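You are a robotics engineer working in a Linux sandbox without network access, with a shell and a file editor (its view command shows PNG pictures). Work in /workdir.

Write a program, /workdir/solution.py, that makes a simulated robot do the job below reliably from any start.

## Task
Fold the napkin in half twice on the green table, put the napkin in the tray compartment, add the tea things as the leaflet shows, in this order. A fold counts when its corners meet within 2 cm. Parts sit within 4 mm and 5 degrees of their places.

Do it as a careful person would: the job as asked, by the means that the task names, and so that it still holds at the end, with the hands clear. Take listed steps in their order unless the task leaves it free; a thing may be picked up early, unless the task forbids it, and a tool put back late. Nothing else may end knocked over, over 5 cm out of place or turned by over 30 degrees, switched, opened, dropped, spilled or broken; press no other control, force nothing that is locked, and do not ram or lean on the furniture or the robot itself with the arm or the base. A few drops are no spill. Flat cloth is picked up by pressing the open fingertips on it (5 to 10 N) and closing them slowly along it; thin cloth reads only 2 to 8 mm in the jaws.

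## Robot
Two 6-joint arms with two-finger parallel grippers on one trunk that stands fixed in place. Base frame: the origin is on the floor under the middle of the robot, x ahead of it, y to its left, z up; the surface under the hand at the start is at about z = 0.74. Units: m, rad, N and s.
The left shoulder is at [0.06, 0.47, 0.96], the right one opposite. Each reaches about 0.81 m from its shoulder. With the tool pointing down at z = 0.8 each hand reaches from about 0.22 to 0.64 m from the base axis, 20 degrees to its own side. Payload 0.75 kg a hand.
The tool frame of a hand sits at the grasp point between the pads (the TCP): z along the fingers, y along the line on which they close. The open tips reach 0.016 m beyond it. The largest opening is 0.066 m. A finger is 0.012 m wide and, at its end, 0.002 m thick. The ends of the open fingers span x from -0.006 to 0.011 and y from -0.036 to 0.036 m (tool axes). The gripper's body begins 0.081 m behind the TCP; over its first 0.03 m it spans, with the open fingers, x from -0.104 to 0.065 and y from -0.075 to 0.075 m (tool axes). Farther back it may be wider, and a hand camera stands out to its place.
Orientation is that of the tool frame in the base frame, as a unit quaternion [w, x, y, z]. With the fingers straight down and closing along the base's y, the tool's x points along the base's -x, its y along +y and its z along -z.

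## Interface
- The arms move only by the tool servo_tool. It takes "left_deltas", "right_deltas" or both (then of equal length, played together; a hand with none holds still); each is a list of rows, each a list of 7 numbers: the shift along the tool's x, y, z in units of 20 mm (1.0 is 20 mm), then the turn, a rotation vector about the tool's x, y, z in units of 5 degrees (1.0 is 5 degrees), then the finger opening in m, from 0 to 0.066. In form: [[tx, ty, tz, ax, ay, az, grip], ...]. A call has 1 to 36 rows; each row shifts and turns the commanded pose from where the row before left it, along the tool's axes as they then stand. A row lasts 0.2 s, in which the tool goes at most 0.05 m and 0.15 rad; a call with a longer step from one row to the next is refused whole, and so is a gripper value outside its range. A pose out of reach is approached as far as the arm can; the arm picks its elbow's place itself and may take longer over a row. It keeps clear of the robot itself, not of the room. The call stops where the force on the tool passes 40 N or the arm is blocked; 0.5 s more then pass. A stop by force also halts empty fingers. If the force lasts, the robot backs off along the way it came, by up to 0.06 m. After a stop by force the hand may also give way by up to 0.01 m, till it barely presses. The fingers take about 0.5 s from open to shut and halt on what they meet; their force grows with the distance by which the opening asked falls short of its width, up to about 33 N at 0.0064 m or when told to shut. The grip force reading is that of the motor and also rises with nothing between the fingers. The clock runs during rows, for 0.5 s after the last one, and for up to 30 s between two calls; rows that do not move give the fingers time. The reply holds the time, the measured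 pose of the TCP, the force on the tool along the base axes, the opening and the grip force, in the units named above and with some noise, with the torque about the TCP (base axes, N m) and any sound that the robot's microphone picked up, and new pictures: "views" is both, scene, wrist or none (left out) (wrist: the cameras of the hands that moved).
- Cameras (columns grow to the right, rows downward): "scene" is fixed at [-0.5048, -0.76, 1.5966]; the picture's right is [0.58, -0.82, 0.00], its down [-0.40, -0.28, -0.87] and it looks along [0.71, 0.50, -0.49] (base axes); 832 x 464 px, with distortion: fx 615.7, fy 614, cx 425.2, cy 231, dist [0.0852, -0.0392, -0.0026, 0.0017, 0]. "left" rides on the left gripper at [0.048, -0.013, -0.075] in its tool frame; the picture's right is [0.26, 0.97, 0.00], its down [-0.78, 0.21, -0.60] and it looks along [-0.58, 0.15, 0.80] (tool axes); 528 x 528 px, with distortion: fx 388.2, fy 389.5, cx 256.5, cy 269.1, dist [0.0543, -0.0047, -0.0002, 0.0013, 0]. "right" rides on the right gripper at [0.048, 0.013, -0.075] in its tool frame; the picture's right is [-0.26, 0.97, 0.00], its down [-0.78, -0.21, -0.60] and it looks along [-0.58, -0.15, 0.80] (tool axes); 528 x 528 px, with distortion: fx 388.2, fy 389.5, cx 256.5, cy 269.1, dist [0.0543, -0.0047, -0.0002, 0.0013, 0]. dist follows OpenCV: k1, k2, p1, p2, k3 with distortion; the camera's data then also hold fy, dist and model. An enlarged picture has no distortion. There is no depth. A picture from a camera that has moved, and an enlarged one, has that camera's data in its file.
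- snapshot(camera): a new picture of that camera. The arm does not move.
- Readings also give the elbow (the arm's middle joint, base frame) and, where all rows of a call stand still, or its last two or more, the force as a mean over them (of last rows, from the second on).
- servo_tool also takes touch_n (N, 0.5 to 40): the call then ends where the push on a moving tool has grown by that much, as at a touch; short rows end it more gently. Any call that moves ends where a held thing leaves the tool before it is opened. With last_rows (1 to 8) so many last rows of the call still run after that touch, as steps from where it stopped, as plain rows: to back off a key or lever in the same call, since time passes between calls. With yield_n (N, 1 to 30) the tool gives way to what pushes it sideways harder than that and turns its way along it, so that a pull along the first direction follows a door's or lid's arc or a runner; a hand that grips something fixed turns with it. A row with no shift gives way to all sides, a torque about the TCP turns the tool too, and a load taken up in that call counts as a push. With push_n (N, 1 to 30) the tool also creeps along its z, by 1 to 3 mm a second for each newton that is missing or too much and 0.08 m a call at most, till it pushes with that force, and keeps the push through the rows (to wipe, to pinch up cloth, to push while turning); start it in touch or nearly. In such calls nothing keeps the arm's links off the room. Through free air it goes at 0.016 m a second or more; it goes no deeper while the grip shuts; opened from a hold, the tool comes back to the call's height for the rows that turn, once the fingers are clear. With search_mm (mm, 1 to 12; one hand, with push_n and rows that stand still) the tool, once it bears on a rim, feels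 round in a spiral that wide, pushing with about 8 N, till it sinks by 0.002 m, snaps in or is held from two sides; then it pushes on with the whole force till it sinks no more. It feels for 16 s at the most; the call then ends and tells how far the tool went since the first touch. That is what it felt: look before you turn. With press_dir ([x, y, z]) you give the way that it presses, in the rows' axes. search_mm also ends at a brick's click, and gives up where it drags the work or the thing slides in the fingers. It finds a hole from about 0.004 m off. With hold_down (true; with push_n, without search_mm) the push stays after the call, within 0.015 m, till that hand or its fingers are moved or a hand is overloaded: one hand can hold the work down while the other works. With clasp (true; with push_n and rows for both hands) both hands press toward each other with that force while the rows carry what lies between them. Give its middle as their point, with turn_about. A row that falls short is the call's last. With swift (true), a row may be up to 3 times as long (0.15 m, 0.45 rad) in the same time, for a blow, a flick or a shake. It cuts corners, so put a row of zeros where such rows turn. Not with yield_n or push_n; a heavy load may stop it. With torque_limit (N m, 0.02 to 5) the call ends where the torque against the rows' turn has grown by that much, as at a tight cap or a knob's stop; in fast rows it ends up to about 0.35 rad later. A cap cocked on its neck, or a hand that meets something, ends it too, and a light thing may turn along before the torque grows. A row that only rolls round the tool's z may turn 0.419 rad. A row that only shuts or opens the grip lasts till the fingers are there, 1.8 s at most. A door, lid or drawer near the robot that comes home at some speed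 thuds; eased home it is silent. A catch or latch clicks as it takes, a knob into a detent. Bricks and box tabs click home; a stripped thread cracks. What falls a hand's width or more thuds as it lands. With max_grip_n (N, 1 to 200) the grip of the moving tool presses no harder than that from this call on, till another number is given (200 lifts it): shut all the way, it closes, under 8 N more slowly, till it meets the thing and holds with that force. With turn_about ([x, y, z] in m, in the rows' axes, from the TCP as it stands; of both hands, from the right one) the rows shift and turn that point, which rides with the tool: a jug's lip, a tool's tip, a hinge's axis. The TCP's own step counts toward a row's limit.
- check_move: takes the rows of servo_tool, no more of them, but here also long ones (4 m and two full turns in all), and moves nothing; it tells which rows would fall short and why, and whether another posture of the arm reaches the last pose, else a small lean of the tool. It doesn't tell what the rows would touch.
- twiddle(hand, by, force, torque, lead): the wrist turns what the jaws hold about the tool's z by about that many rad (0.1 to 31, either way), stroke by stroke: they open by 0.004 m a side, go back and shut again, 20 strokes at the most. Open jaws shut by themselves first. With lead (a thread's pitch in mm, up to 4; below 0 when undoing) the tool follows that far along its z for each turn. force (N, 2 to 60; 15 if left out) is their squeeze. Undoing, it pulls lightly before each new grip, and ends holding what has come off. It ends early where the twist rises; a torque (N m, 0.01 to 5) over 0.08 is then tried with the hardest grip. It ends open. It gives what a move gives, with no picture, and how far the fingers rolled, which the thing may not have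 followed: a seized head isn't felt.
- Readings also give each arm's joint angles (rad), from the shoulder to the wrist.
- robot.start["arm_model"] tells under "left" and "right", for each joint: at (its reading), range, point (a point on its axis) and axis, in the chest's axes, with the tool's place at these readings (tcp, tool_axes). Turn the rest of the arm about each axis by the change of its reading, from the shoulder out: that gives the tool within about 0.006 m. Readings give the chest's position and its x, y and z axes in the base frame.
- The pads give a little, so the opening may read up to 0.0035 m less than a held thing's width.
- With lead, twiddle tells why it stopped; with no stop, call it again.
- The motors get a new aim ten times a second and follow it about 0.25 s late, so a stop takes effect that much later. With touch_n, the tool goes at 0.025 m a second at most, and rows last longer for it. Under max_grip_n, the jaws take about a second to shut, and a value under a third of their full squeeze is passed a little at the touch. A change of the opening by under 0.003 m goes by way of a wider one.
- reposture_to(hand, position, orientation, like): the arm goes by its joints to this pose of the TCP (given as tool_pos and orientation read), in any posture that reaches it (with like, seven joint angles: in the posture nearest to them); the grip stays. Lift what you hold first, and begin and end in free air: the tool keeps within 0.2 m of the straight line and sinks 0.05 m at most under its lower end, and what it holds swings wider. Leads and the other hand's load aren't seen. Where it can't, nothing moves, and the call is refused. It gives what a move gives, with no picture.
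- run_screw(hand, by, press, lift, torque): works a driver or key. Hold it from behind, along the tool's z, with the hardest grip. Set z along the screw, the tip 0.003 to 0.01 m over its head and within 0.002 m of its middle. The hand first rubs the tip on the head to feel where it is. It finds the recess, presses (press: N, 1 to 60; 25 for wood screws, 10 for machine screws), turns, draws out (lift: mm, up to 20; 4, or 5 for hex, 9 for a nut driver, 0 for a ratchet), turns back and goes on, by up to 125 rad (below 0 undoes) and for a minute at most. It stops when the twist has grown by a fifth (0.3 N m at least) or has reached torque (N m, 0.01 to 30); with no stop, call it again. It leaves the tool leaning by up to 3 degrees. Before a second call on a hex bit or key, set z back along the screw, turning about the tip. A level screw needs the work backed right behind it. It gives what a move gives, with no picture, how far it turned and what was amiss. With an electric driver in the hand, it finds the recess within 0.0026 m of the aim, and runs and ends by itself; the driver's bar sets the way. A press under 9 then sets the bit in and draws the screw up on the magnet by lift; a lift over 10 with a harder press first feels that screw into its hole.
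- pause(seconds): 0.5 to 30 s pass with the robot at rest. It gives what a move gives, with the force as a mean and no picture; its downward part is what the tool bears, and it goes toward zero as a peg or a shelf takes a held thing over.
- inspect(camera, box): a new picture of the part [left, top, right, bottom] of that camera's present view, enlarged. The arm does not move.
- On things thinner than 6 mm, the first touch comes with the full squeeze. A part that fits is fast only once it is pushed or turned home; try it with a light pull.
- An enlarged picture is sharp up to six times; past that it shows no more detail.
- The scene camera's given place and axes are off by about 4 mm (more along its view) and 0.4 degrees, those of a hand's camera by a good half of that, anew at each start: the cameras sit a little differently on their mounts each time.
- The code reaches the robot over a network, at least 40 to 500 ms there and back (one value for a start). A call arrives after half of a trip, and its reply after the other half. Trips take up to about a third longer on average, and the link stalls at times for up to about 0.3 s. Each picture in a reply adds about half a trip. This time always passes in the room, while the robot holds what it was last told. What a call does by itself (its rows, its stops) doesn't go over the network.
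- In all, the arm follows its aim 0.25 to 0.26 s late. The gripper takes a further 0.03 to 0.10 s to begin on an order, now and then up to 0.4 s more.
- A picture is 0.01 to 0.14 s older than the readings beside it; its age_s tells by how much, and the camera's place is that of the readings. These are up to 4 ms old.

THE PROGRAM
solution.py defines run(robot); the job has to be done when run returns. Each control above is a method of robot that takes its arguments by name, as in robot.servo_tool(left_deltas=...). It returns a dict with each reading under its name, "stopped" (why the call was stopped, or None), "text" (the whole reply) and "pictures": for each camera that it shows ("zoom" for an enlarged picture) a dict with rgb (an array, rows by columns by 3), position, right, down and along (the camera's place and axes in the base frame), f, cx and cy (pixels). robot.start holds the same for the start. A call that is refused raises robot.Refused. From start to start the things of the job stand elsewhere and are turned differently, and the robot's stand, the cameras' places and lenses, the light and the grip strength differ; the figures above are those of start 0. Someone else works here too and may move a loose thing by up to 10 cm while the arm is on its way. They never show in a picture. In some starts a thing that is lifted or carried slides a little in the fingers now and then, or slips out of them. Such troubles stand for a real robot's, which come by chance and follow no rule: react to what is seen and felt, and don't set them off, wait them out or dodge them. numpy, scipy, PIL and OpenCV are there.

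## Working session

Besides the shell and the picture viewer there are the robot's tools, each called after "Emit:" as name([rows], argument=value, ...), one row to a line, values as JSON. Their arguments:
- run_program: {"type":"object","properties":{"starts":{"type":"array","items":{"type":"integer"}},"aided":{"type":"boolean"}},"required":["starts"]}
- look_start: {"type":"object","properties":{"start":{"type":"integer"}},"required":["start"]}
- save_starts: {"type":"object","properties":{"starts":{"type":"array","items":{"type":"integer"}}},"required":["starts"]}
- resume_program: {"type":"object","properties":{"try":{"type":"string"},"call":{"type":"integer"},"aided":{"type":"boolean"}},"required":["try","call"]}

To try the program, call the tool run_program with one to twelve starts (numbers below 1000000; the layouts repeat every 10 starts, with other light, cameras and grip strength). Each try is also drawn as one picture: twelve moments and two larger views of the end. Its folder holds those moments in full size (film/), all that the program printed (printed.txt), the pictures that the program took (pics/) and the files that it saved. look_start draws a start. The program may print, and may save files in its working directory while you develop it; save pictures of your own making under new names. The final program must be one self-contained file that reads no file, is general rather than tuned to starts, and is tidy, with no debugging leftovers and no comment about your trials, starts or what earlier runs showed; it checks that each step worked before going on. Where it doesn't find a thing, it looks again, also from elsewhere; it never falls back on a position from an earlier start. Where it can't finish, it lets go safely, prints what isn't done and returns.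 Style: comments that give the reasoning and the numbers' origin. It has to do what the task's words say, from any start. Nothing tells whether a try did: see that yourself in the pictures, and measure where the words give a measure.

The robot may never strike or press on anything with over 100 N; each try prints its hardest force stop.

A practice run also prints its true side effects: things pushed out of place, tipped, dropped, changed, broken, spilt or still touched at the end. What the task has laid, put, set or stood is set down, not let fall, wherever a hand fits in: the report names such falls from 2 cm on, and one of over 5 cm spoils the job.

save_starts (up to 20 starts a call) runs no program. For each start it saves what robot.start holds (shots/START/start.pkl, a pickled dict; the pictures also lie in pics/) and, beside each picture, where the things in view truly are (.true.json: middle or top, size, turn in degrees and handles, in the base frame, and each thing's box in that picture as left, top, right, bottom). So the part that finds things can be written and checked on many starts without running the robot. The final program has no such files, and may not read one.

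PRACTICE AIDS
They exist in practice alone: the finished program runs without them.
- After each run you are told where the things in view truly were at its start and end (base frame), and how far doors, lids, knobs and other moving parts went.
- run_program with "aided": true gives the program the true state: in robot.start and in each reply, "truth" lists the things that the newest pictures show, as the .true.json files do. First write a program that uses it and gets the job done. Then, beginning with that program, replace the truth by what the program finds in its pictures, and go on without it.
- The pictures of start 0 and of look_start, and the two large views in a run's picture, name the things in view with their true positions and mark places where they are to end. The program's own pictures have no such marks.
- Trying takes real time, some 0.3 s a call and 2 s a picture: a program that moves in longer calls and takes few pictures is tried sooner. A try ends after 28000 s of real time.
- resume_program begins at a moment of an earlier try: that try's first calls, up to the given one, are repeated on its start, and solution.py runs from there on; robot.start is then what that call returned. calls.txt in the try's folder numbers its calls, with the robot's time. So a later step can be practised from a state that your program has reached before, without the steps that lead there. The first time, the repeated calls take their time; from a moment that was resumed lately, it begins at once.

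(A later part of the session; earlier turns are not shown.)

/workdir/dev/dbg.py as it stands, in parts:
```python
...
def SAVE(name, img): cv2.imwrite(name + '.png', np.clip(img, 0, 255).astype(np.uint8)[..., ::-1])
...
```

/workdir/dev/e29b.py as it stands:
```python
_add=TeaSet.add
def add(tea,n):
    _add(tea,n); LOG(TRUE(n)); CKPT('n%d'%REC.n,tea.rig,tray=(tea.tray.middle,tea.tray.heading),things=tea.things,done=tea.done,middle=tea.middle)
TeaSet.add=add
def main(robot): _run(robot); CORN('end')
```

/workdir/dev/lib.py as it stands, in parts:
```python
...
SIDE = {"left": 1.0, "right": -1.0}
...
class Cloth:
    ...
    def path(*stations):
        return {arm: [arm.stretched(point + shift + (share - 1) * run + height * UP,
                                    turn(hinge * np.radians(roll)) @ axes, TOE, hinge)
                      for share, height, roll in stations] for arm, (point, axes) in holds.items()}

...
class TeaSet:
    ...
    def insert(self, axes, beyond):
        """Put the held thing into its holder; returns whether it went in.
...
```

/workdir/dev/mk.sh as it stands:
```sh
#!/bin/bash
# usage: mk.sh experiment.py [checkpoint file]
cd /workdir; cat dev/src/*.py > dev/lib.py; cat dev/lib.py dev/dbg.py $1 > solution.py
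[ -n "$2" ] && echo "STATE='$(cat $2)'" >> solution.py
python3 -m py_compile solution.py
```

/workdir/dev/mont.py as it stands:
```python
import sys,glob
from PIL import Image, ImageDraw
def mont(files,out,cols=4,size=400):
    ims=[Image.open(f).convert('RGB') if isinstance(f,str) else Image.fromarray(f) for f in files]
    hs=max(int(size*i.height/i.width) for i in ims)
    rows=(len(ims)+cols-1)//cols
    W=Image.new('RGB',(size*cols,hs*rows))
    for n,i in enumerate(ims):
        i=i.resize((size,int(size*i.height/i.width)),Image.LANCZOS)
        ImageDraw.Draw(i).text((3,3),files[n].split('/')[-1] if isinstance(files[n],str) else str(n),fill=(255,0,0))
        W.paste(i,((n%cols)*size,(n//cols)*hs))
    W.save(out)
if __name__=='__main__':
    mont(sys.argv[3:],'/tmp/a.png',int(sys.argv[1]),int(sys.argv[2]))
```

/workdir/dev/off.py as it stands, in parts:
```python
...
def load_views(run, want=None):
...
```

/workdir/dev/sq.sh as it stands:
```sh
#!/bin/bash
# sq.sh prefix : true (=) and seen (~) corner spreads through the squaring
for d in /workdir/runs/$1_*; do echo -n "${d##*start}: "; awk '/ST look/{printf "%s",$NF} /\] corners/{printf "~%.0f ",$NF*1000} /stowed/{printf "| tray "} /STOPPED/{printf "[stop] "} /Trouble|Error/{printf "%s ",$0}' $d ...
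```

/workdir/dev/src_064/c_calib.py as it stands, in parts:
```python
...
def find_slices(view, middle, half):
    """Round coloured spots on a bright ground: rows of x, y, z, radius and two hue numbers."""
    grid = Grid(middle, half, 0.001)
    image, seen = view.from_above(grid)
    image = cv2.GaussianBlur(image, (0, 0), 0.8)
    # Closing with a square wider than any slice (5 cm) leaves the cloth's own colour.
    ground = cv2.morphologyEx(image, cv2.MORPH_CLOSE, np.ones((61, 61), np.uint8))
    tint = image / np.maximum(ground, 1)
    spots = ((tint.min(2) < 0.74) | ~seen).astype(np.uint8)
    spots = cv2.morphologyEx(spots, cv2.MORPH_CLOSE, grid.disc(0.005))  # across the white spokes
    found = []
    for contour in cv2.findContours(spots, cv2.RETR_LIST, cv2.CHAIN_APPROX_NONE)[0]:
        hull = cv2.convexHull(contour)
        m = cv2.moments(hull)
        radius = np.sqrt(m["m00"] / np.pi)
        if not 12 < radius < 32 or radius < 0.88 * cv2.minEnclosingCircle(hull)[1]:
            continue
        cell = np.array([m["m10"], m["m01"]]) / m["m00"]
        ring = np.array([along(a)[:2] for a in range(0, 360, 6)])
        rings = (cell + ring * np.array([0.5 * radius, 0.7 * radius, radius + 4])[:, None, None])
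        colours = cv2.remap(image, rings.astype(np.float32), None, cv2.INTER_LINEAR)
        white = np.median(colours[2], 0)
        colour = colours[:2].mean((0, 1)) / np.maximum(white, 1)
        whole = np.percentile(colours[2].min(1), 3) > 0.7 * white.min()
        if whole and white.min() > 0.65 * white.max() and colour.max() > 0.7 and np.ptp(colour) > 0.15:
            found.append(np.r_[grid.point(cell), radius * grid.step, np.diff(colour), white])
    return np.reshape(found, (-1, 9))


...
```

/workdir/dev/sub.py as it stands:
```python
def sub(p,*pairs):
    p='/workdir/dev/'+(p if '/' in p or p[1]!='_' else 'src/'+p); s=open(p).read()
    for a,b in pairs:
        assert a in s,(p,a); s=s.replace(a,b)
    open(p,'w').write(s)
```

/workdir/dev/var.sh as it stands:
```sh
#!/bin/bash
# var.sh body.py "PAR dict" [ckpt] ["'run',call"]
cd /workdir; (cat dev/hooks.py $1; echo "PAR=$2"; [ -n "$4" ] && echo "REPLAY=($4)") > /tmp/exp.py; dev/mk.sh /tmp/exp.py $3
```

Emit:
save_starts(starts=[140,141,142,143,144,145,146,147,148,149,150,151,152,153,154,155,156,157,158,159])

```text
shots/140: start.pkl, pics/000_scene.true.json, pics/000_right.true.json, pics/000_left.true.json
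shots/141: start.pkl, pics/000_scene.true.json, pics/000_right.true.json, pics/000_left.true.json
shots/142: start.pkl, pics/000_scene.true.json, pics/000_right.true.json, pics/000_left.true.json
shots/143: start.pkl, pics/000_scene.true.json, pics/000_right.true.json, pics/000_left.true.json
shots/144: start.pkl, pics/000_scene.true.json, pics/000_right.true.json, pics/000_left.true.json
shots/145: start.pkl, pics/000_scene.true.json, pics/000_right.true.json, pics/000_left.true.json
shots/146: start.pkl, pics/000_scene.true.json, pics/000_right.true.json, pics/000_left.true.json
shots/147: start.pkl, pics/000_scene.true.json, pics/000_right.true.json, pics/000_left.true.json
shots/148: start.pkl, pics/000_scene.true.json, pics/000_right.true.json, pics/000_left.true.json
shots/149: start.pkl, pics/000_scene.true.json, pics/000_right.true.json, pics/000_left.true.json
shots/150: start.pkl, pics/000_scene.true.json, pics/000_right.true.json, pics/000_left.true.json
shots/151: start.pkl, pics/000_scene.true.json, pics/000_right.true.json, pics/000_left.true.json
shots/152: start.pkl, pics/000_scene.true.json, pics/000_right.true.json, pics/000_left.true.json
shots/153: start.pkl, pics/000_scene.true.json, pics/000_right.true.json, pics/000_left.true.json
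shots/154: start.pkl, pics/000_scene.true.json, pics/000_right.true.json, pics/000_left.true.json
shots/155: start.pkl, pics/000_scene.true.json, pics/000_right.true.json, pics/000_left.true.json
shots/156: start.pkl, pics/000_scene.true.json, pics/000_right.true.json, pics/000_left.true.json
shots/157: start.pkl, pics/000_scene.true.json, pics/000_right.true.json, pics/000_left.true.json
shots/158: start.pkl, pics/000_scene.true.json, pics/000_right.true.json, pics/000_left.true.json
shots/159: start.pkl, pics/000_scene.true.json, pics/000_right.true.json, pics/000_left.true.json
```

Emit:
save_starts(starts=[160,161,162,163,164,165,166,167,168,169,170,171,172,173,174,175,176,177,178,179])

```text
shots/160: start.pkl, pics/000_scene.true.json, pics/000_right.true.json, pics/000_left.true.json
shots/161: start.pkl, pics/000_scene.true.json, pics/000_right.true.json, pics/000_left.true.json
shots/162: start.pkl, pics/000_scene.true.json, pics/000_right.true.json, pics/000_left.true.json
shots/163: start.pkl, pics/000_scene.true.json, pics/000_right.true.json, pics/000_left.true.json
shots/164: start.pkl, pics/000_scene.true.json, pics/000_right.true.json, pics/000_left.true.json
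shots/165: start.pkl, pics/000_scene.true.json, pics/000_right.true.json, pics/000_left.true.json
shots/166: start.pkl, pics/000_scene.true.json, pics/000_right.true.json, pics/000_left.true.json
shots/167: start.pkl, pics/000_scene.true.json, pics/000_right.true.json, pics/000_left.true.json
shots/168: start.pkl, pics/000_scene.true.json, pics/000_right.true.json, pics/000_left.true.json
shots/169: start.pkl, pics/000_scene.true.json, pics/000_right.true.json, pics/000_left.true.json
shots/170: start.pkl, pics/000_scene.true.json, pics/000_right.true.json, pics/000_left.true.json
shots/171: start.pkl, pics/000_scene.true.json, pics/000_right.true.json, pics/000_left.true.json
shots/172: start.pkl, pics/000_scene.true.json, pics/000_right.true.json, pics/000_left.true.json
shots/173: start.pkl, pics/000_scene.true.json, pics/000_right.true.json, pics/000_left.true.json
shots/174: start.pkl, pics/000_scene.true.json, pics/000_right.true.json, pics/000_left.true.json
shots/175: start.pkl, pics/000_scene.true.json, pics/000_right.true.json, pics/000_left.true.json
shots/176: start.pkl, pics/000_scene.true.json, pics/000_right.true.json, pics/000_left.true.json
shots/177: start.pkl, pics/000_scene.true.json, pics/000_right.true.json, pics/000_left.true.json
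shots/178: start.pkl, pics/000_scene.true.json, pics/000_right.true.json, pics/000_left.true.json
shots/179: start.pkl, pics/000_scene.true.json, pics/000_right.true.json, pics/000_left.true.json
```

Emit:
save_starts(starts=[180,181,182,183,184,185,186,187,188,189,190,191,192,193,194,195,196,197,198,199])

```text
shots/180: start.pkl, pics/000_scene.true.json, pics/000_right.true.json, pics/000_left.true.json
shots/181: start.pkl, pics/000_scene.true.json, pics/000_right.true.json, pics/000_left.true.json
shots/182: start.pkl, pics/000_scene.true.json, pics/000_right.true.json, pics/000_left.true.json
shots/183: start.pkl, pics/000_scene.true.json, pics/000_right.true.json, pics/000_left.true.json
shots/184: start.pkl, pics/000_scene.true.json, pics/000_right.true.json, pics/000_left.true.json
shots/185: start.pkl, pics/000_scene.true.json, pics/000_right.true.json, pics/000_left.true.json
shots/186: start.pkl, pics/000_scene.true.json, pics/000_right.true.json, pics/000_left.true.json
shots/187: start.pkl, pics/000_scene.true.json, pics/000_right.true.json, pics/000_left.true.json
shots/188: start.pkl, pics/000_scene.true.json, pics/000_right.true.json, pics/000_left.true.json
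shots/189: start.pkl, pics/000_scene.true.json, pics/000_right.true.json, pics/000_left.true.json
shots/190: start.pkl, pics/000_scene.true.json, pics/000_right.true.json, pics/000_left.true.json
shots/191: start.pkl, pics/000_scene.true.json, pics/000_right.true.json, pics/000_left.true.json
shots/192: start.pkl, pics/000_scene.true.json, pics/000_right.true.json, pics/000_left.true.json
shots/193: start.pkl, pics/000_scene.true.json, pics/000_right.true.json, pics/000_left.true.json
shots/194: start.pkl, pics/000_scene.true.json, pics/000_right.true.json, pics/000_left.true.json
shots/195: start.pkl, pics/000_scene.true.json, pics/000_right.true.json, pics/000_left.true.json
shots/196: start.pkl, pics/000_scene.true.json, pics/000_right.true.json, pics/000_left.true.json
shots/197: start.pkl, pics/000_scene.true.json, pics/000_right.true.json, pics/000_left.true.json
shots/198: start.pkl, pics/000_scene.true.json, pics/000_right.true.json, pics/000_left.true.json
shots/199: start.pkl, pics/000_scene.true.json, pics/000_right.true.json, pics/000_left.true.json
```

```bash
cd /workdir; cat > dev/casts.py <<'E'
import sys; sys.path.insert(0,'dev')
from off import *
np.set_printoptions(precision=2,suppress=True,linewidth=200)
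R=[]
for f in sorted(glob.glob('shots/*/start.pkl')):
    s=pickle.load(open(f,'rb')); n=int(f.split('/')[1])
    for k,h in enumerate(SIDE):
        im=np.float32(s['pictures'][h]['rgb']); b=cv2.GaussianBlur(im,(0,0),2).reshape(-1,3); L=b.min(1)
        w=np.median(b[(L>np.percentile(L,95))&(L<np.percentile(L,99))],0)
        g=im[...,1]; noise=np.median(np.abs(g-cv2.GaussianBlur(g,(0,0),2))[g>80]); gr=np.hypot(*np.gradient(cv2.GaussianBlur(g,(0,0),.5))); gr2=np.hypot(*np.gradient(cv2.GaussianBlur(g,(0,0),3)))
        R.append([n,k,*w,np.log(w[0]/w[1]),np.log(w[2]/w[1]),noise,np.percentile(gr,99.8)/np.percentile(gr2,99.8),np.percentile(g,3),w.max(),w.min()])
R=np.array(R); names='n cam R G B rg bg noise sharp black max min'.split()
for c in range(5,12):
    o=np.argsort(R[:,c]); print(names[c],np.percentile(R[:,c],[0,5,50,95,100]),'low',['%d%s'%(R[i,0],'lr'[int(R[i,1])]) for i in o[:5]],'high',['%d%s'%(R[i,0],'lr'[int(R[i,1])]) for i in o[::-1][:5]])
os.system('rm -f /tmp/m_*'); j=0
for c in (5,6,7,8,9,10):
    o=np.argsort(R[:,c])
    for i in (o[0],o[1],o[-2],o[-1]):
        s=pickle.load(open('shots/%d/start.pkl'%R[i,0],'rb')); SAVE('/tmp/m_%02d_%s_%d%s'%(j,names[c],R[i,0],'lr'[int(R[i,1])]),s['pictures'][list(SIDE)[int(R[i,1])]]['rgb']); j+=1
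E
python3 dev/casts.py; python3 dev/mont.py 8 240 /tmp/m_*
```

```text
rg [-0.1  -0.03  0.02  0.08  0.22] low ['151r', '136r', '146l', '181l', '156r'] high ['194r', '155r', '191l', '190l', '177l']
bg [-0.16 -0.12 -0.05  0.01  0.04] low ['12l', '176l', '194r', '159l', '191l'] high ['152r', '181l', '136r', '187r', '195l']
noise [0.56 0.62 1.14 2.11 2.51] low ['6l', '137l', '102l', '107l', '196l'] high ['188r', '6r', '15r', '158r', '148r']
sharp [2.19 2.36 2.94 3.59 3.81] low ['136r', '160r', '197r', '14r', '3l'] high ['140l', '126l', '165l', '100l', '14l']
black [18. 20. 26. 34. 42.] low ['125r', '117r', '170r', '104l', '143r'] high ['128r', '168r', '150l', '131l', '164l']
max [157.71 176.84 208.28 249.38 254.79] low ['104l', '194l', '109l', '161l', '19l'] high ['128r', '168r', '178r', '163r', '188l']
min [147.08 159.09 190.87 235.66 254.77] low ['191l', '19l', '104l', '194r', '161l'] high ['128r', '168r', '150r', '164l', '178r']
```

View /tmp/a.png

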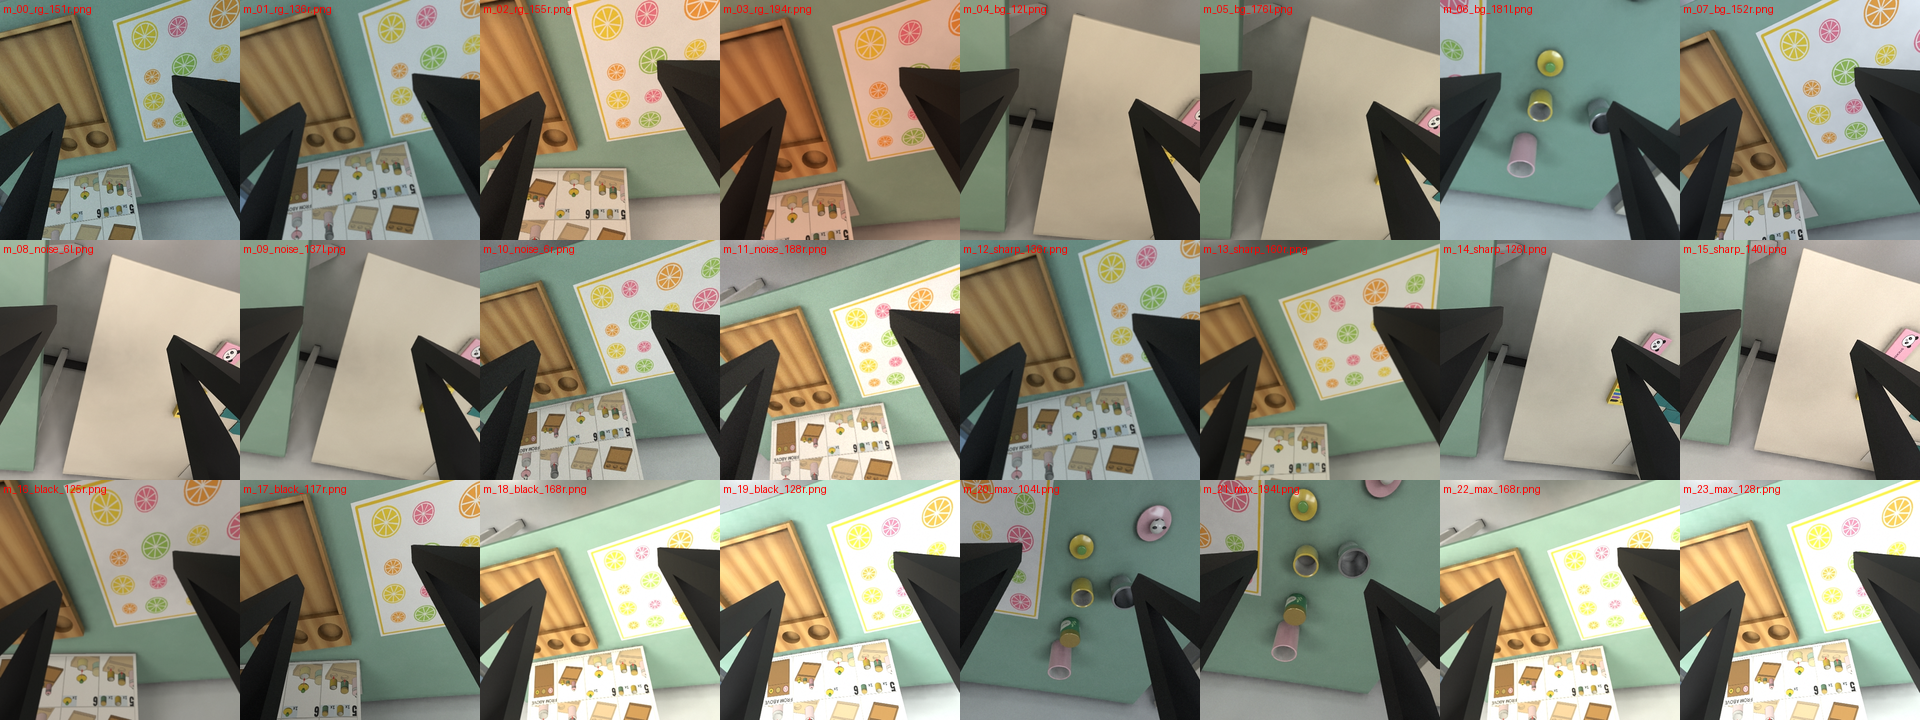

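```bash
cd /workdir/dev; cat > /tmp/t.py <<'E'
import sys; sys.path.insert(0,'/workdir/dev')
from off import *
for run in ('065_start70','065_start61','065_start68','065_start63'):
    V=load_views('/workdir/runs/'+run,lambda d:d['n']<23)
    out=[]
    for v in V:
        s=find_slices(v,np.array([.474,.04,.74]),.5 if v.n==2 else .3); out.append('%d/%d'%(len(s),(np.abs(s[:,:2]-[.474+.05*('68' in run),.04]).max(1)>.175).sum()))
    print(run,*out)
E
python3 /tmp/t.py; cat > /tmp/s.py <<'E'
from sub import sub
sub('c_calib.py',('whole and white.min() > 0.65 * white.max() and colour','whole and colour'))
E
PYTHONPATH=. python3 /tmp/s.py; python3 /tmp/t.py; cd ..; for s in 61 64 68 69; do grep -B2 -A8 TROUBLE runs/065_start$s/log.txt | cut -c1-170; done | head -70; grep -h "last" runs/065_*/log.txt | cut -d']' -f2- | paste - - - | cut -c1-220
```

```text
065_start70 14/0 1/0 13/0 0/0 10/0 0/0 11/0 0/0 7/0 0/0 4/0 2/0 13/0 16/0
065_start61 14/0 12/0 12/0 9/0 9/0 10/0 10/0 8/0 8/0 4/0 5/0 15/0 13/0 16/0
065_start68 15/0 13/0 12/0 10/0 10/0 11/0 11/0 8/0 8/0 4/0 5/0 15/0 13/0 16/0
065_start63 11/0 13/0 13/0 11/0 10/0 12/0 11/0 9/0 8/0 5/0 5/0 13/0 13/0 2/0
065_start70 14/0 12/0 13/0 10/0 10/0 10/0 11/0 8/0 7/0 6/0 4/0 12/0 13/0 16/0
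065_start61 14/0 12/0 12/0 9/0 9/0 10/0 10/0 8/0 8/0 4/0 5/0 15/0 13/0 16/0
065_start68 15/0 13/0 12/0 10/0 10/0 11/0 11/0 8/0 8/0 4/0 5/0 15/0 13/0 16/0
065_start63 11/0 13/0 13/0 11/0 10/0 12/0 11/0 9/0 8/0 5/0 5/0 13/0 13/0 2/0
[195 420s] gripped 0.0226 23.5 [ 0.     -0.0005 -0.0023]
[196 424s] STOPPED stopped in row 17 (right hand): the held thing left the tool; the commanded pose is now the measured one
[196 424s] TROUBLE the panda lid slipped from the hand
[201 432s] tray TRUE [ 0.4735 -0.2313  0.749 ] top 0.769 d01,02,03,12,13,23 [14.  8.  7. 11. 17. 12.] [[5, 0], [-9, 2], [1, 4], [5, -7]]
[201 432s] CKPT n201
[203 435s] survey ['panda lid']
[205 439s] survey ['panda lid']
[207 443s] survey ['panda lid']
[209 447s] survey ['panda lid']
[211 452s] survey []
[211 452s] sits [-0.1037  0.1045 -0.1025] [0. 0.] 5.0
[130 259s] plan left beaker 5.9427 [(-12, 30), (-57, 30)]
[132 266s] measure beaker [0. 0. 0.] [-0. -0.] 0.8333 0.0
[132 266s] TROUBLE the beaker was not where it had been seen
[135 271s] tray TRUE [ 0.5308 -0.25    0.747 ] top 0.771 d01,02,03,12,13,23 [13. 11. 11.  3.  5.  7.] [[6, 5], [-4, -2], [-4, 1], [1, -4]]
[135 271s] CKPT n135
[137 273s] survey ['panda lid']
[139 278s] survey []
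[139 278s] sits [ 0.0504  0.6491 -0.006 ] [-0. -0.] 0.0
[139 278s] plan right beaker inf None
[139 278s] plan left beaker 4.2753 [(-5, 20), (-50, 20)]
[141 285s] measure beaker [-0.0015 -0.0013 -0.0001] [0. 0.] 0.8768 1.0
--
[292 582s] gripped 0.0466 31.5 [-0.0003 -0.0003 -0.0023]
[293 586s] STOPPED stopped in row 16 (right hand): the held thing left the tool; the commanded pose is now the measured one
[293 586s] TROUBLE the sugar pot slipped from the hand
[298 595s] tray TRUE [ 0.5295 -0.2505  0.747 ] top 0.771 d01,02,03,12,13,23 [12. 12. 10.  2.  5.  7.] [[6, 5], [-4, -2], [-5, 1], [1, -4]]
[298 595s] CKPT n298
[300 598s] survey ['sugar pot']
[302 602s] survey ['sugar pot']
[304 605s] survey ['sugar pot']
[306 609s] survey ['sugar pot']
[308 613s] survey []
[308 613s] sits [-0.1858  0.2683 -0.0064] [-0. -0.] 0.0
[102 180s] plan left beaker 1.249 [(-5, 5), (-65, 5)]
[104 184s] measure beaker [-0.0024  0.0049  0.    ] [-0. -0.] 0.9493 0.1603
[104 184s] TROUBLE the beaker was not where it had been seen
[107 188s] tray TRUE [ 0.4863 -0.249   0.747 ] top 0.768 d01,02,03,12,13,23 [4. 7. 8. 7. 5. 6.] [[2, 4], [3, 0], [-4, 0], [0, -4]]
[107 188s] CKPT n107
[109 190s] survey ['beaker', 'strainer']
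[111 194s] survey []
[111 194s] sits [-0.0625  0.7069 -0.0061] [-0. -0.] 0.0
[111 194s] plan right beaker inf None
[111 194s] plan left beaker 1.0067 [(1, 5), (-59, 5)]
[113 198s] measure beaker [-0.0008 -0.0002 -0.0004] [ 0. -0.] 0.9565 0.9773
 last panda lid [-0.0025 -0.0015  0.0001] 1.0 0.7805	 last caddy [-0.0015 -0.0009 -0.0001] 0.6735 0.8485	 last sugar lid [-0.0013  0.0002  0.    ] 1.0 0.7778
 last panda lid [-0.0002  0.0003  0.0002] 1.0 0.878	 last caddy [ 0.0001  0.0003 -0.    ] 0.6939 0.8529	 last sugar lid [0.0002 0.0006 0.    ] 0.7556 0.8529
 last panda lid [-0.0007 -0.0009  0.0001] 1.0 0.8537	 last caddy [-0.0002  0.0001 -0.    ] 0.6869 0.8529	 last sugar lid [-0.0008 -0.0001  0.    ] 0.7442 0.8594
 last panda lid [-0.0021 -0.0011  0.0001] 1.0 1.0	 last caddy [-0.0013 -0.0009 -0.0001] 0.6735 0.8485	 last sugar lid [-0.001 -0.    -0.   ] 0.8444 0.7237
 last panda lid [-0.0015 -0.0005  0.0001] 1.0 0.9268	 last caddy [-0.0003  0.0004 -0.0001] 0.6667 0.8636	 last sugar lid [-0.0007  0.0001 -0.    ] 0.7473 0.8382
 last panda lid [-0.0002  0.0005  0.    ] 1.0 1.0	 last caddy [-0.0007  0.0006 -0.    ] 0.6869 0.8235	 last sugar lid [-0.0007  0.0008 -0.    ] 0.8222 0.7973
 last panda lid [-0.0017 -0.0005  0.0002] 1.0 0.7073	 last caddy [-0.0004 -0.0001 -0.0001] 0.6939 0.8382	 last sugar lid [-0.0002  0.0001 -0.    ] 0.7556 0.8529
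 last panda lid [-0.0014 -0.0008  0.0001] 1.0 0.8537	 last caddy [-0.     -0.0006  0.    ] 0.6939 0.8235	 last sugar lid [-0.0002  0.0002  0.    ] 0.7556 0.75
 last panda lid [-0.002 -0.     0.   ] 0.9268 0.8947	 last caddy [-0.0007  0.0005 -0.0001] 0.6939 0.8824	 last sugar lid [-0.0001  0.0006  0.    ] 0.7556 0.8235
```

```bash
cd /workdir; cat > /tmp/t.py <<'E'
import sys; sys.path.insert(0,'/workdir/dev')
from off import *
v=load_views('/workdir/runs/065_start63',lambda d:d['n']==22)[0]; SAVE('/tmp/a',v.rgb)
E
python3 /tmp/t.py; dev/var.sh dev/e29b.py "dict(pic=0)"
```

```text
(no output)
```

View /tmp/a.png

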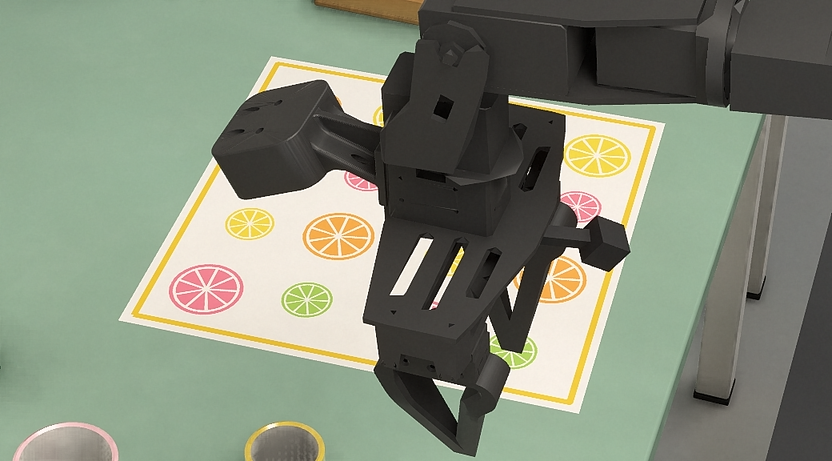

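Emit:
run_program(starts=[70,194,128,168,136,188,104,160], aided=true)

```text
start 70: the program ran to its end; ended at 527 s after 281 calls; force stops 0; side effects: none; picture: runs/071_start70/film.png
truly, at the start (base frame, m): napkin middle [0.474, 0.04, 0.74], its own corners [[0.306, 0.191, 0.74], [0.323, -0.128, 0.74], [0.642, -0.112, 0.74], [0.625, 0.208, 0.74]], 100% lying open; green table top [0.614, 0.0, 0.74], turned -90.0 degrees; tray compartment top [0.418, -0.315, 0.746], turned -90.0 degrees; pink tea beaker middle [0.648, 0.395, 0.785], turned -105.0 degrees; steel tea strainer middle [0.472, 0.388, 0.773], turned -102.0 degrees; panda lid middle [0.336, 0.433, 0.759], turned -76.0 degrees; green tea caddy middle [0.578, 0.281, 0.771], turned -62.0 degrees; yellow sugar pot middle [0.427, 0.282, 0.766], turned -114.0 degrees; yellow sugar lid middle [0.343, 0.269, 0.755], turned -60.0 degrees; bamboo tea tray middle [0.466, -0.315, 0.752], turned -90.0 degrees
truly, at the end (base frame, m): napkin middle [0.411, -0.316, 0.749], its own corners [[0.478, -0.23, 0.746], [0.477, -0.239, 0.746], [0.479, -0.24, 0.746], [0.479, -0.24, 0.748]], 21% lying open; green table top [0.614, 0.0, 0.74], turned -90.0 degrees; tray compartment top [0.418, -0.315, 0.746], turned -90.0 degrees; pink tea beaker middle [0.585, -0.232, 0.791], turned 164.0 degrees; steel tea strainer middle [0.584, -0.233, 0.819], turned 179.0 degrees; panda lid middle [0.584, -0.233, 0.864], turned -90.0 degrees; green tea caddy middle [0.584, -0.317, 0.777], turned -108.0 degrees; yellow sugar pot middle [0.584, -0.397, 0.772], turned -157.0 degrees; yellow sugar lid middle [0.584, -0.398, 0.806], turned -137.0 degrees; bamboo tea tray middle [0.466, -0.315, 0.752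], turned -90.0 degrees
The napkin is folded and in the tray, and so are the tea things.

start 194: the program ran to its end; ended at 621 s after 292 calls; force stops 1, the hardest at 40 N; side effects: none; picture: runs/071_start194/film.png
truly, at the start (base frame, m): napkin middle [0.474, 0.04, 0.74], its own corners [[0.306, 0.191, 0.74], [0.323, -0.128, 0.74], [0.642, -0.112, 0.74], [0.625, 0.208, 0.74]], 100% lying open; green table top [0.614, 0.0, 0.74], turned -90.0 degrees; tray compartment top [0.418, -0.315, 0.746], turned -90.0 degrees; pink tea beaker middle [0.71, 0.292, 0.785], turned -128.0 degrees; steel tea strainer middle [0.466, 0.376, 0.773], turned -95.0 degrees; panda lid middle [0.334, 0.383, 0.759], turned -76.0 degrees; green tea caddy middle [0.618, 0.296, 0.771], turned -114.0 degrees; yellow sugar pot middle [0.498, 0.294, 0.766], turned -117.0 degrees; yellow sugar lid middle [0.408, 0.267, 0.755], turned -85.0 degrees; bamboo tea tray middle [0.466, -0.315, 0.752], turned -90.0 degrees
truly, at the end (base frame, m): napkin middle [0.409, -0.322, 0.749], its own corners [[0.479, -0.241, 0.747], [0.485, -0.249, 0.747], [0.48, -0.246, 0.746], [0.478, -0.247, 0.748]], 21% lying open; green table top [0.614, 0.0, 0.74], turned -90.0 degrees; tray compartment top [0.417, -0.315, 0.746], turned -90.0 degrees; pink tea beaker middle [0.582, -0.233, 0.791], turned 153.0 degrees; steel tea strainer middle [0.583, -0.235, 0.819], turned -171.0 degrees; panda lid middle [0.583, -0.235, 0.864], turned -90.0 degrees; green tea caddy middle [0.582, -0.318, 0.777], turned -174.0 degrees; yellow sugar pot middle [0.583, -0.399, 0.772], turned -162.0 degrees; yellow sugar lid middle [0.583, -0.399, 0.806], turned -161.0 degrees; bamboo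 tea tray middle [0.465, -0.316, 0.752], turned -90.0 degrees
The napkin is folded and in the tray, and so are the tea things.

start 128: the program ran to its end; ended at 574 s after 287 calls; force stops 0; side effects: none; picture: runs/071_start128/film.png
truly, at the start (base frame, m): napkin middle [0.524, 0.04, 0.74], its own corners [[0.356, 0.191, 0.74], [0.373, -0.128, 0.74], [0.692, -0.111, 0.74], [0.675, 0.208, 0.74]], 100% lying open; green table top [0.664, 0.0, 0.74], turned -90.0 degrees; tray compartment top [0.468, -0.315, 0.746], turned -90.0 degrees; pink tea beaker middle [0.713, 0.335, 0.785], turned -111.0 degrees; steel tea strainer middle [0.618, 0.33, 0.773], turned -75.0 degrees; panda lid middle [0.39, 0.447, 0.759], turned -68.0 degrees; green tea caddy middle [0.643, 0.245, 0.771], turned -85.0 degrees; yellow sugar pot middle [0.53, 0.33, 0.766], turned -115.0 degrees; yellow sugar lid middle [0.438, 0.332, 0.755], turned -86.0 degrees; pink sticker tin middle [0.434, 1.035, 0.748], turned -6.0 degrees; bamboo tea tray middle [0.516, -0.315, 0.752], turned -90.0 degrees
truly, at the end (base frame, m): napkin middle [0.458, -0.333, 0.749], its own corners [[0.505, -0.236, 0.749], [0.514, -0.245, 0.747], [0.511, -0.244, 0.746], [0.503, -0.245, 0.748]], 22% lying open; green table top [0.664, 0.0, 0.74], turned -90.0 degrees; tray compartment top [0.466, -0.317, 0.746], turned -90.0 degrees; pink tea beaker middle [0.632, -0.234, 0.791], turned 172.0 degrees; steel tea strainer middle [0.633, -0.235, 0.819], turned -147.0 degrees; panda lid middle [0.633, -0.235, 0.864], turned -89.0 degrees; green tea caddy middle [0.632, -0.318, 0.777], turned -114.0 degrees; yellow sugar pot middle [0.632, -0.4, 0.772], turned -175.0 degrees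; yellow sugar lid middle [0.632, -0.4, 0.806], turned -161.0 degrees; bamboo tea tray middle [0.514, -0.317, 0.752], turned -90.0 degrees
The napkin is folded and in the tray, and so are the tea things.

start 168: the program ran to its end; ended at 148 s after 70 calls; force stops 0; side effects: none; picture: runs/071_start168/film.png
truly, at the start (base frame, m): napkin middle [0.524, 0.04, 0.74], its own corners [[0.356, 0.191, 0.74], [0.373, -0.128, 0.74], [0.692, -0.112, 0.74], [0.675, 0.208, 0.74]], 100% lying open; green table top [0.664, 0.0, 0.74], turned -90.0 degrees; tray compartment top [0.468, -0.315, 0.746], turned -90.0 degrees; pink tea beaker middle [0.713, 0.334, 0.785], turned -111.0 degrees; steel tea strainer middle [0.618, 0.33, 0.773], turned -75.0 degrees; panda lid middle [0.391, 0.447, 0.759], turned -68.0 degrees; green tea caddy middle [0.643, 0.245, 0.771], turned -85.0 degrees; yellow sugar pot middle [0.53, 0.33, 0.766], turned -115.0 degrees; yellow sugar lid middle [0.438, 0.332, 0.755], turned -86.0 degrees; pink sticker tin middle [0.434, 1.035, 0.748], turned -6.0 degrees
truly, at the end (base frame, m): napkin middle [0.39, -0.024, 0.743], its own corners [[0.46, 0.059, 0.741], [0.461, 0.052, 0.741], [0.455, 0.051, 0.74], [0.462, 0.051, 0.742]], 21% lying open; green table top [0.664, 0.0, 0.74], turned -90.0 degrees; tray compartment top [0.468, -0.315, 0.746], turned -90.0 degrees; pink tea beaker middle [0.713, 0.334, 0.785], turned -111.0 degrees; steel tea strainer middle [0.618, 0.33, 0.773], turned -75.0 degrees; panda lid middle [0.391, 0.447, 0.759], turned -68.0 degrees; green tea caddy middle [0.643, 0.245, 0.771], turned -85.0 degrees; yellow sugar pot middle [0.53, 0.33, 0.766], turned -115.0 degrees; yellow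 sugar lid middle [0.438, 0.332, 0.755], turned -86.0 degrees; bamboo tea tray middle [0.516, -0.315, 0.752], turned -90.0 degrees
Stopped: the napkin lies neither flat nor neatly folded. Not done: fold the napkin twice, put the napkin in the tray, add the beaker, add the strainer, add the panda lid, add the caddy, add the sugar pot, add the sugar lid.

start 136: the program ran to its end; ended at 480 s after 215 calls; force stops 0; side effects: none; picture: runs/071_start136/film.png
truly, at the start (base frame, m): napkin middle [0.474, 0.04, 0.74], its own corners [[0.306, 0.191, 0.74], [0.323, -0.128, 0.74], [0.642, -0.112, 0.74], [0.625, 0.208, 0.74]], 100% lying open; green table top [0.614, 0.0, 0.74], turned -90.0 degrees; tray compartment top [0.418, -0.315, 0.746], turned -90.0 degrees; pink tea beaker middle [0.613, 0.382, 0.785], turned -85.0 degrees; steel tea strainer middle [0.499, 0.394, 0.773], turned -53.0 degrees; panda lid middle [0.314, 0.399, 0.759], turned -66.0 degrees; green tea caddy middle [0.637, 0.272, 0.771], turned -109.0 degrees; yellow sugar pot middle [0.549, 0.305, 0.766], turned -92.0 degrees; yellow sugar lid middle [0.319, 0.262, 0.755], turned -98.0 degrees; pink sticker tin middle [0.384, 1.035, 0.748], turned -6.0 degrees; bamboo tea tray middle [0.466, -0.315, 0.752], turned -90.0 degrees; yellow crayon pack middle [0.524, 1.03, 0.748], turned 5.0 degrees
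truly, at the end (base frame, m): napkin middle [0.419, -0.311, 0.752], its own corners [[0.479, -0.244, 0.749], [0.479, -0.248, 0.748], [0.477, -0.248, 0.748], [0.482, -0.246, 0.746]], 19% lying open; green table top [0.614, 0.0, 0.74], turned -90.0 degrees; tray compartment top [0.418, -0.315, 0.746], turned -90.0 degrees; pink tea beaker middle [0.704, 0.282, 0.769], turned -144.0 degrees; steel tea strainer middle [0.499, 0.394, 0.773], turned -53.0 degrees; green tea caddy middle [0.595, 0.277, 0.771], turned -101.0 degrees; yellow sugar pot middle [0.549, 0.305, 0.766], turned -92.0 degrees; yellow sugar lid middle [0.319, 0.262, 0.755], turned -98.0 degrees; bamboo tea tray middle [0.466, -0.315, 0.752], turned -90.0 degrees
Stopped: the beaker could not be gripped. Not done: add the beaker, add the strainer, add the panda lid, add the caddy, add the sugar pot, add the sugar lid.

start 188: the program ran to its end; ended at 659 s after 332 calls; force stops 0; side effects: none; picture: runs/071_start188/film.png
truly, at the start (base frame, m): napkin middle [0.524, 0.04, 0.74], its own corners [[0.356, 0.191, 0.74], [0.373, -0.128, 0.74], [0.692, -0.112, 0.74], [0.675, 0.208, 0.74]], 100% lying open; green table top [0.664, 0.0, 0.74], turned -90.0 degrees; tray compartment top [0.468, -0.315, 0.746], turned -90.0 degrees; pink tea beaker middle [0.713, 0.334, 0.785], turned -111.0 degrees; steel tea strainer middle [0.618, 0.33, 0.773], turned -75.0 degrees; panda lid middle [0.391, 0.447, 0.759], turned -68.0 degrees; green tea caddy middle [0.643, 0.245, 0.771], turned -85.0 degrees; yellow sugar pot middle [0.53, 0.33, 0.766], turned -115.0 degrees; yellow sugar lid middle [0.438, 0.332, 0.755], turned -86.0 degrees
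truly, at the end (base frame, m): napkin middle [0.461, -0.315, 0.749], its own corners [[0.519, -0.224, 0.747], [0.51, -0.222, 0.747], [0.511, -0.225, 0.746], [0.523, -0.235, 0.748]], 21% lying open; green table top [0.664, 0.0, 0.74], turned -90.0 degrees; tray compartment top [0.468, -0.315, 0.746], turned -90.0 degrees; pink tea beaker middle [0.633, -0.232, 0.791], turned 172.0 degrees; steel tea strainer middle [0.635, -0.232, 0.819], turned -144.0 degrees; panda lid middle [0.635, -0.231, 0.864], turned -90.0 degrees; green tea caddy middle [0.634, -0.317, 0.777], turned -130.0 degrees; yellow sugar pot middle [0.632, -0.399, 0.772], turned -172.0 degrees; yellow sugar lid middle [0.632, -0.399, 0.806], turned -176.0 degrees; bamboo tea tray middle [0.516, -0.315, 0.752], turned -90.0 degrees
The napkin is folded and in the tray, and so are the tea things.

start 104: the program ran to its end; ended at 641 s after 326 calls; force stops 0; side effects: none; picture: runs/071_start104/film.png
truly, at the start (base frame, m): napkin middle [0.474, 0.04, 0.74], its own corners [[0.306, 0.191, 0.74], [0.323, -0.128, 0.74], [0.642, -0.111, 0.74], [0.625, 0.208, 0.74]], 100% lying open; green table top [0.614, 0.0, 0.74], turned -90.0 degrees; tray compartment top [0.418, -0.315, 0.746], turned -90.0 degrees; pink tea beaker middle [0.71, 0.293, 0.785], turned -128.0 degrees; steel tea strainer middle [0.466, 0.376, 0.773], turned -95.0 degrees; panda lid middle [0.333, 0.383, 0.759], turned -76.0 degrees; green tea caddy middle [0.618, 0.297, 0.771], turned -114.0 degrees; yellow sugar pot middle [0.497, 0.294, 0.766], turned -117.0 degrees; yellow sugar lid middle [0.408, 0.267, 0.755], turned -85.0 degrees; bamboo tea tray middle [0.466, -0.315, 0.752], turned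 -90.0 degrees
truly, at the end (base frame, m): napkin middle [0.408, -0.308, 0.752], its own corners [[0.453, -0.229, 0.747], [0.451, -0.236, 0.75], [0.456, -0.236, 0.749], [0.459, -0.238, 0.752]], 19% lying open; green table top [0.614, 0.0, 0.74], turned -90.0 degrees; tray compartment top [0.415, -0.316, 0.746], turned -90.0 degrees; pink tea beaker middle [0.582, -0.234, 0.791], turned 156.0 degrees; steel tea strainer middle [0.583, -0.235, 0.819], turned -172.0 degrees; panda lid middle [0.584, -0.235, 0.864], turned -90.0 degrees; green tea caddy middle [0.58, -0.319, 0.777], turned -175.0 degrees; yellow sugar pot middle [0.579, -0.399, 0.772], turned -164.0 degrees; yellow sugar lid middle [0.579, -0.399, 0.806], turned -160.0 degrees; bamboo tea tray middle [0.463, -0.316, 0.752], turned -90.0 degrees
The napkin is folded and in the tray, and so are the tea things.

start 160: the program ran to its end; ended at 535 s after 280 calls; force stops 0; side effects: none; picture: runs/071_start160/film.png
truly, at the start (base frame, m): napkin middle [0.474, 0.04, 0.74], its own corners [[0.306, 0.191, 0.74], [0.323, -0.128, 0.74], [0.642, -0.112, 0.74], [0.625, 0.208, 0.74]], 100% lying open; green table top [0.614, 0.0, 0.74], turned -90.0 degrees; tray compartment top [0.418, -0.315, 0.746], turned -90.0 degrees; pink tea beaker middle [0.648, 0.395, 0.785], turned -105.0 degrees; steel tea strainer middle [0.472, 0.388, 0.773], turned -102.0 degrees; panda lid middle [0.336, 0.433, 0.759], turned -76.0 degrees; green tea caddy middle [0.578, 0.281, 0.771], turned -62.0 degrees; yellow sugar pot middle [0.427, 0.282, 0.766], turned -114.0 degrees; yellow sugar lid middle [0.343, 0.269, 0.755], turned -60.0 degrees; pink sticker tin middle [0.384, 1.035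, 0.748], turned -6.0 degrees
truly, at the end (base frame, m): napkin middle [0.411, -0.318, 0.749], its own corners [[0.475, -0.229, 0.747], [0.473, -0.238, 0.747], [0.469, -0.237, 0.746], [0.472, -0.235, 0.748]], 21% lying open; green table top [0.614, 0.0, 0.74], turned -90.0 degrees; tray compartment top [0.42, -0.315, 0.746], turned -90.0 degrees; pink tea beaker middle [0.586, -0.233, 0.791], turned 160.0 degrees; steel tea strainer middle [0.586, -0.232, 0.819], turned -177.0 degrees; panda lid middle [0.586, -0.231, 0.864], turned -91.0 degrees; green tea caddy middle [0.586, -0.317, 0.777], turned -122.0 degrees; yellow sugar pot middle [0.584, -0.399, 0.772], turned -157.0 degrees; yellow sugar lid middle [0.583, -0.398, 0.806], turned -134.0 degrees; bamboo tea tray middle [0.468, -0.315, 0.752], turned -90.0 degrees
The napkin is folded and in the tray, and so are the tea things.
```

```bash
cd /workdir; dev/sq.sh 071; grep "TROUBLE\|STOPPED\|SOUND\|second pass" runs/071_*/log.txt | grep -v start136 | cut -c6-220; grep cloth runs/071_start168/log.txt; sed -n '/stowed/,$p' runs/071_start136/log.txt | grep -v "CKPT\|tray TRUE\|ST " | cut -c1-170; ls runs/071_start136/*.jpg
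```

```text
104: =41~42 =13~15 | tray =27~29 =12~16 =11~14 
128: =13~14 | tray =12~14 
136: =12~11 | tray =14~16 =7~27 =5~3 [stop] [stop] 
160: =10~2 | tray =10~1 
168: 
188: =9~2 | tray =17~10 
194: =11~11 [stop] | tray =10~12 [stop] 
70: =8~2 | tray =9~2 
071_start104/log.txt:[210 421s] TROUBLE the panda lid was not where it had been seen
071_start128/log.txt:[130 268s] TROUBLE the strainer was not where it had been seen
071_start188/log.txt:[306 610s] TROUBLE the sugar lid was not where it had been seen
071_start194/log.txt:[84 174s] STOPPED stopped in row 4 (right hand): the force on the tool passed its limit at 40 N (the readings are from after the stop); the commanded pose is now the measured one
071_start194/log.txt:[174 376s] STOPPED stopped in row 13 (right hand): the held thing left the tool; the commanded pose is now the measured one
071_start194/log.txt:[174 376s] TROUBLE the panda lid slipped from the hand
[25 44s] cloth [0.525  0.0373 0.741 ] 2.4943 0.3225 0.3215 0.9959 0
[45 85s] cloth [0.3969 0.0031 0.741 ] 1.914 0.1527 0.3236 0.9761 1
[67 140s] cloth [ 0.3883 -0.034   0.741 ] 0.0 0.169 0.192 0.8468 None
[93 197s] stowed [-0.0017 -0.0005  0.    ] 2.4681 0.1492 0.1567 0.9493 2
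[97 205s] corners [ 0.4731 -0.2368  0.7482] [ 0.4849 -0.2469  0.7482] 0.0155
[110 232s] corners [ 0.4711 -0.2397  0.7482] [ 0.4816 -0.2644  0.7482] 0.0268
[122 253s] corners [ 0.4768 -0.2471  0.7482] [ 0.4792 -0.2491  0.7482] 0.0031
[125 262s] survey []
[125 262s] sits [ 0.0329  0.6128 -0.006 ] [-0. -0.] 0.0
[125 262s] plan right beaker inf None
[125 262s] plan left beaker 1.1753 [(-9, 5), (-54, 5)]
[127 267s] measure beaker [0. 0. 0.] [-0. -0.] 0.9783 0.0
[127 267s] TROUBLE the beaker was not where it had been seen
[132 275s] survey []
[132 275s] sits [ 0.1169  0.5932 -0.006 ] [-0.  0.] 0.0
[132 275s] plan right beaker inf None
[132 275s] plan left beaker 5.1149 [(-10, 25), (-55, 25)]
[134 281s] measure beaker [-0.0008 -0.0003  0.0006] [-0.  0.] 0.8913 1.0
[138 288s] gripped 0.0585 32.2 [-0.0013 -0.0003 -0.002 ]
[139 292s] STOPPED stopped in row 11 (left hand): the held thing left the tool; the commanded pose is now the measured one
[139 292s] TROUBLE the beaker slipped from the hand
[146 302s] survey []
[146 302s] sits [ 0.0824  0.5729 -0.006 ] [-0.  0.] 0.0
[146 302s] plan right beaker inf None
[146 302s] plan left beaker 3.6502 [(3, 15), (-57, 15)]
[148 308s] measure beaker [-0.0006 -0.      0.0001] [-0.  0.] 0.9203 1.0
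[151 314s] gripped 0.0594 32.4 [0.0018 0.0005 0.0024]
[152 317s] STOPPED stopped in row 11 (left hand): the held thing left the tool; the commanded pose is now the measured one
[152 317s] TROUBLE the beaker slipped from the hand
[159 327s] survey ['beaker']
[161 332s] survey ['beaker']
[163 336s] survey ['beaker']
[165 340s] survey ['beaker']
[167 344s] survey ['beaker']
[169 350s] survey ['beaker']
[171 354s] survey ['beaker']
[173 358s] survey ['beaker']
[175 362s] survey ['beaker']
[177 367s] survey ['beaker']
[177 367s] second pass (array([0.6821, 0.3188, 0.775 ]), array([ 0.5558, -0.8309, -0.0267]))
[177 367s] sits [0.1    0.5507 0.0269] [ 31.8 -47.6] 0.0
[177 367s] plan left beaker inf None
[177 367s] plan right beaker inf None
[177 367s] plan left beaker 49.6175 [(-41, 40), (-146, 40)]
[180 390s] measure beaker [ 0.0023  0.0003 -0.0021] [ 31.2 -48. ] 0.8111 0.8767
[182 394s] gripped 0.066 0.1 [ 0.0107 -0.0078  0.028 ]
[182 394s] TROUBLE the beaker could not be gripped
[189 405s] survey ['beaker']
[191 410s] survey ['beaker']
[193 414s] survey ['beaker']
[195 418s] survey ['beaker']
[197 423s] survey ['beaker']
[199 428s] survey ['beaker']
[201 432s] survey ['beaker']
[203 436s] survey ['beaker']
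[205 440s] survey ['beaker']
[207 445s] survey ['beaker']
[207 445s] second pass (array([0.6817, 0.3165, 0.7719]), array([ 0.5142, -0.8576,  0.0104]))
[207 445s] sits [0.0996 0.5484 0.0238] [ 29.5 -49.1] 0.0
[207 445s] plan left beaker inf None
[207 445s] plan right beaker inf None
[207 445s] plan left beaker 28.1322 [(-44, 40), (-149, 40)]
[210 469s] measure beaker [-0.001  -0.0003  0.0005] [ 31.2 -48.1] 0.8111 0.8493
[212 473s] gripped 0.066 0.0 [ 0.0039 -0.0019  0.0088]
[212 473s] TROUBLE the beaker could not be gripped
[215 480s] end TRUE [ 0.4793 -0.2465  0.7478] top 0.769 d01,02,03,12,13,23 [4. 5. 5. 2. 4. 6.] [[0, 3], [0, -2], [-2, -2], [3, 1]]
[215 480s] real time 1344.7104074954987 cpu 67.174783414
runs/071_start136/f127.jpg
runs/071_start136/f134.jpg
runs/071_start136/f148.jpg
runs/071_start136/f180.jpg
runs/071_start136/f210.jpg
```

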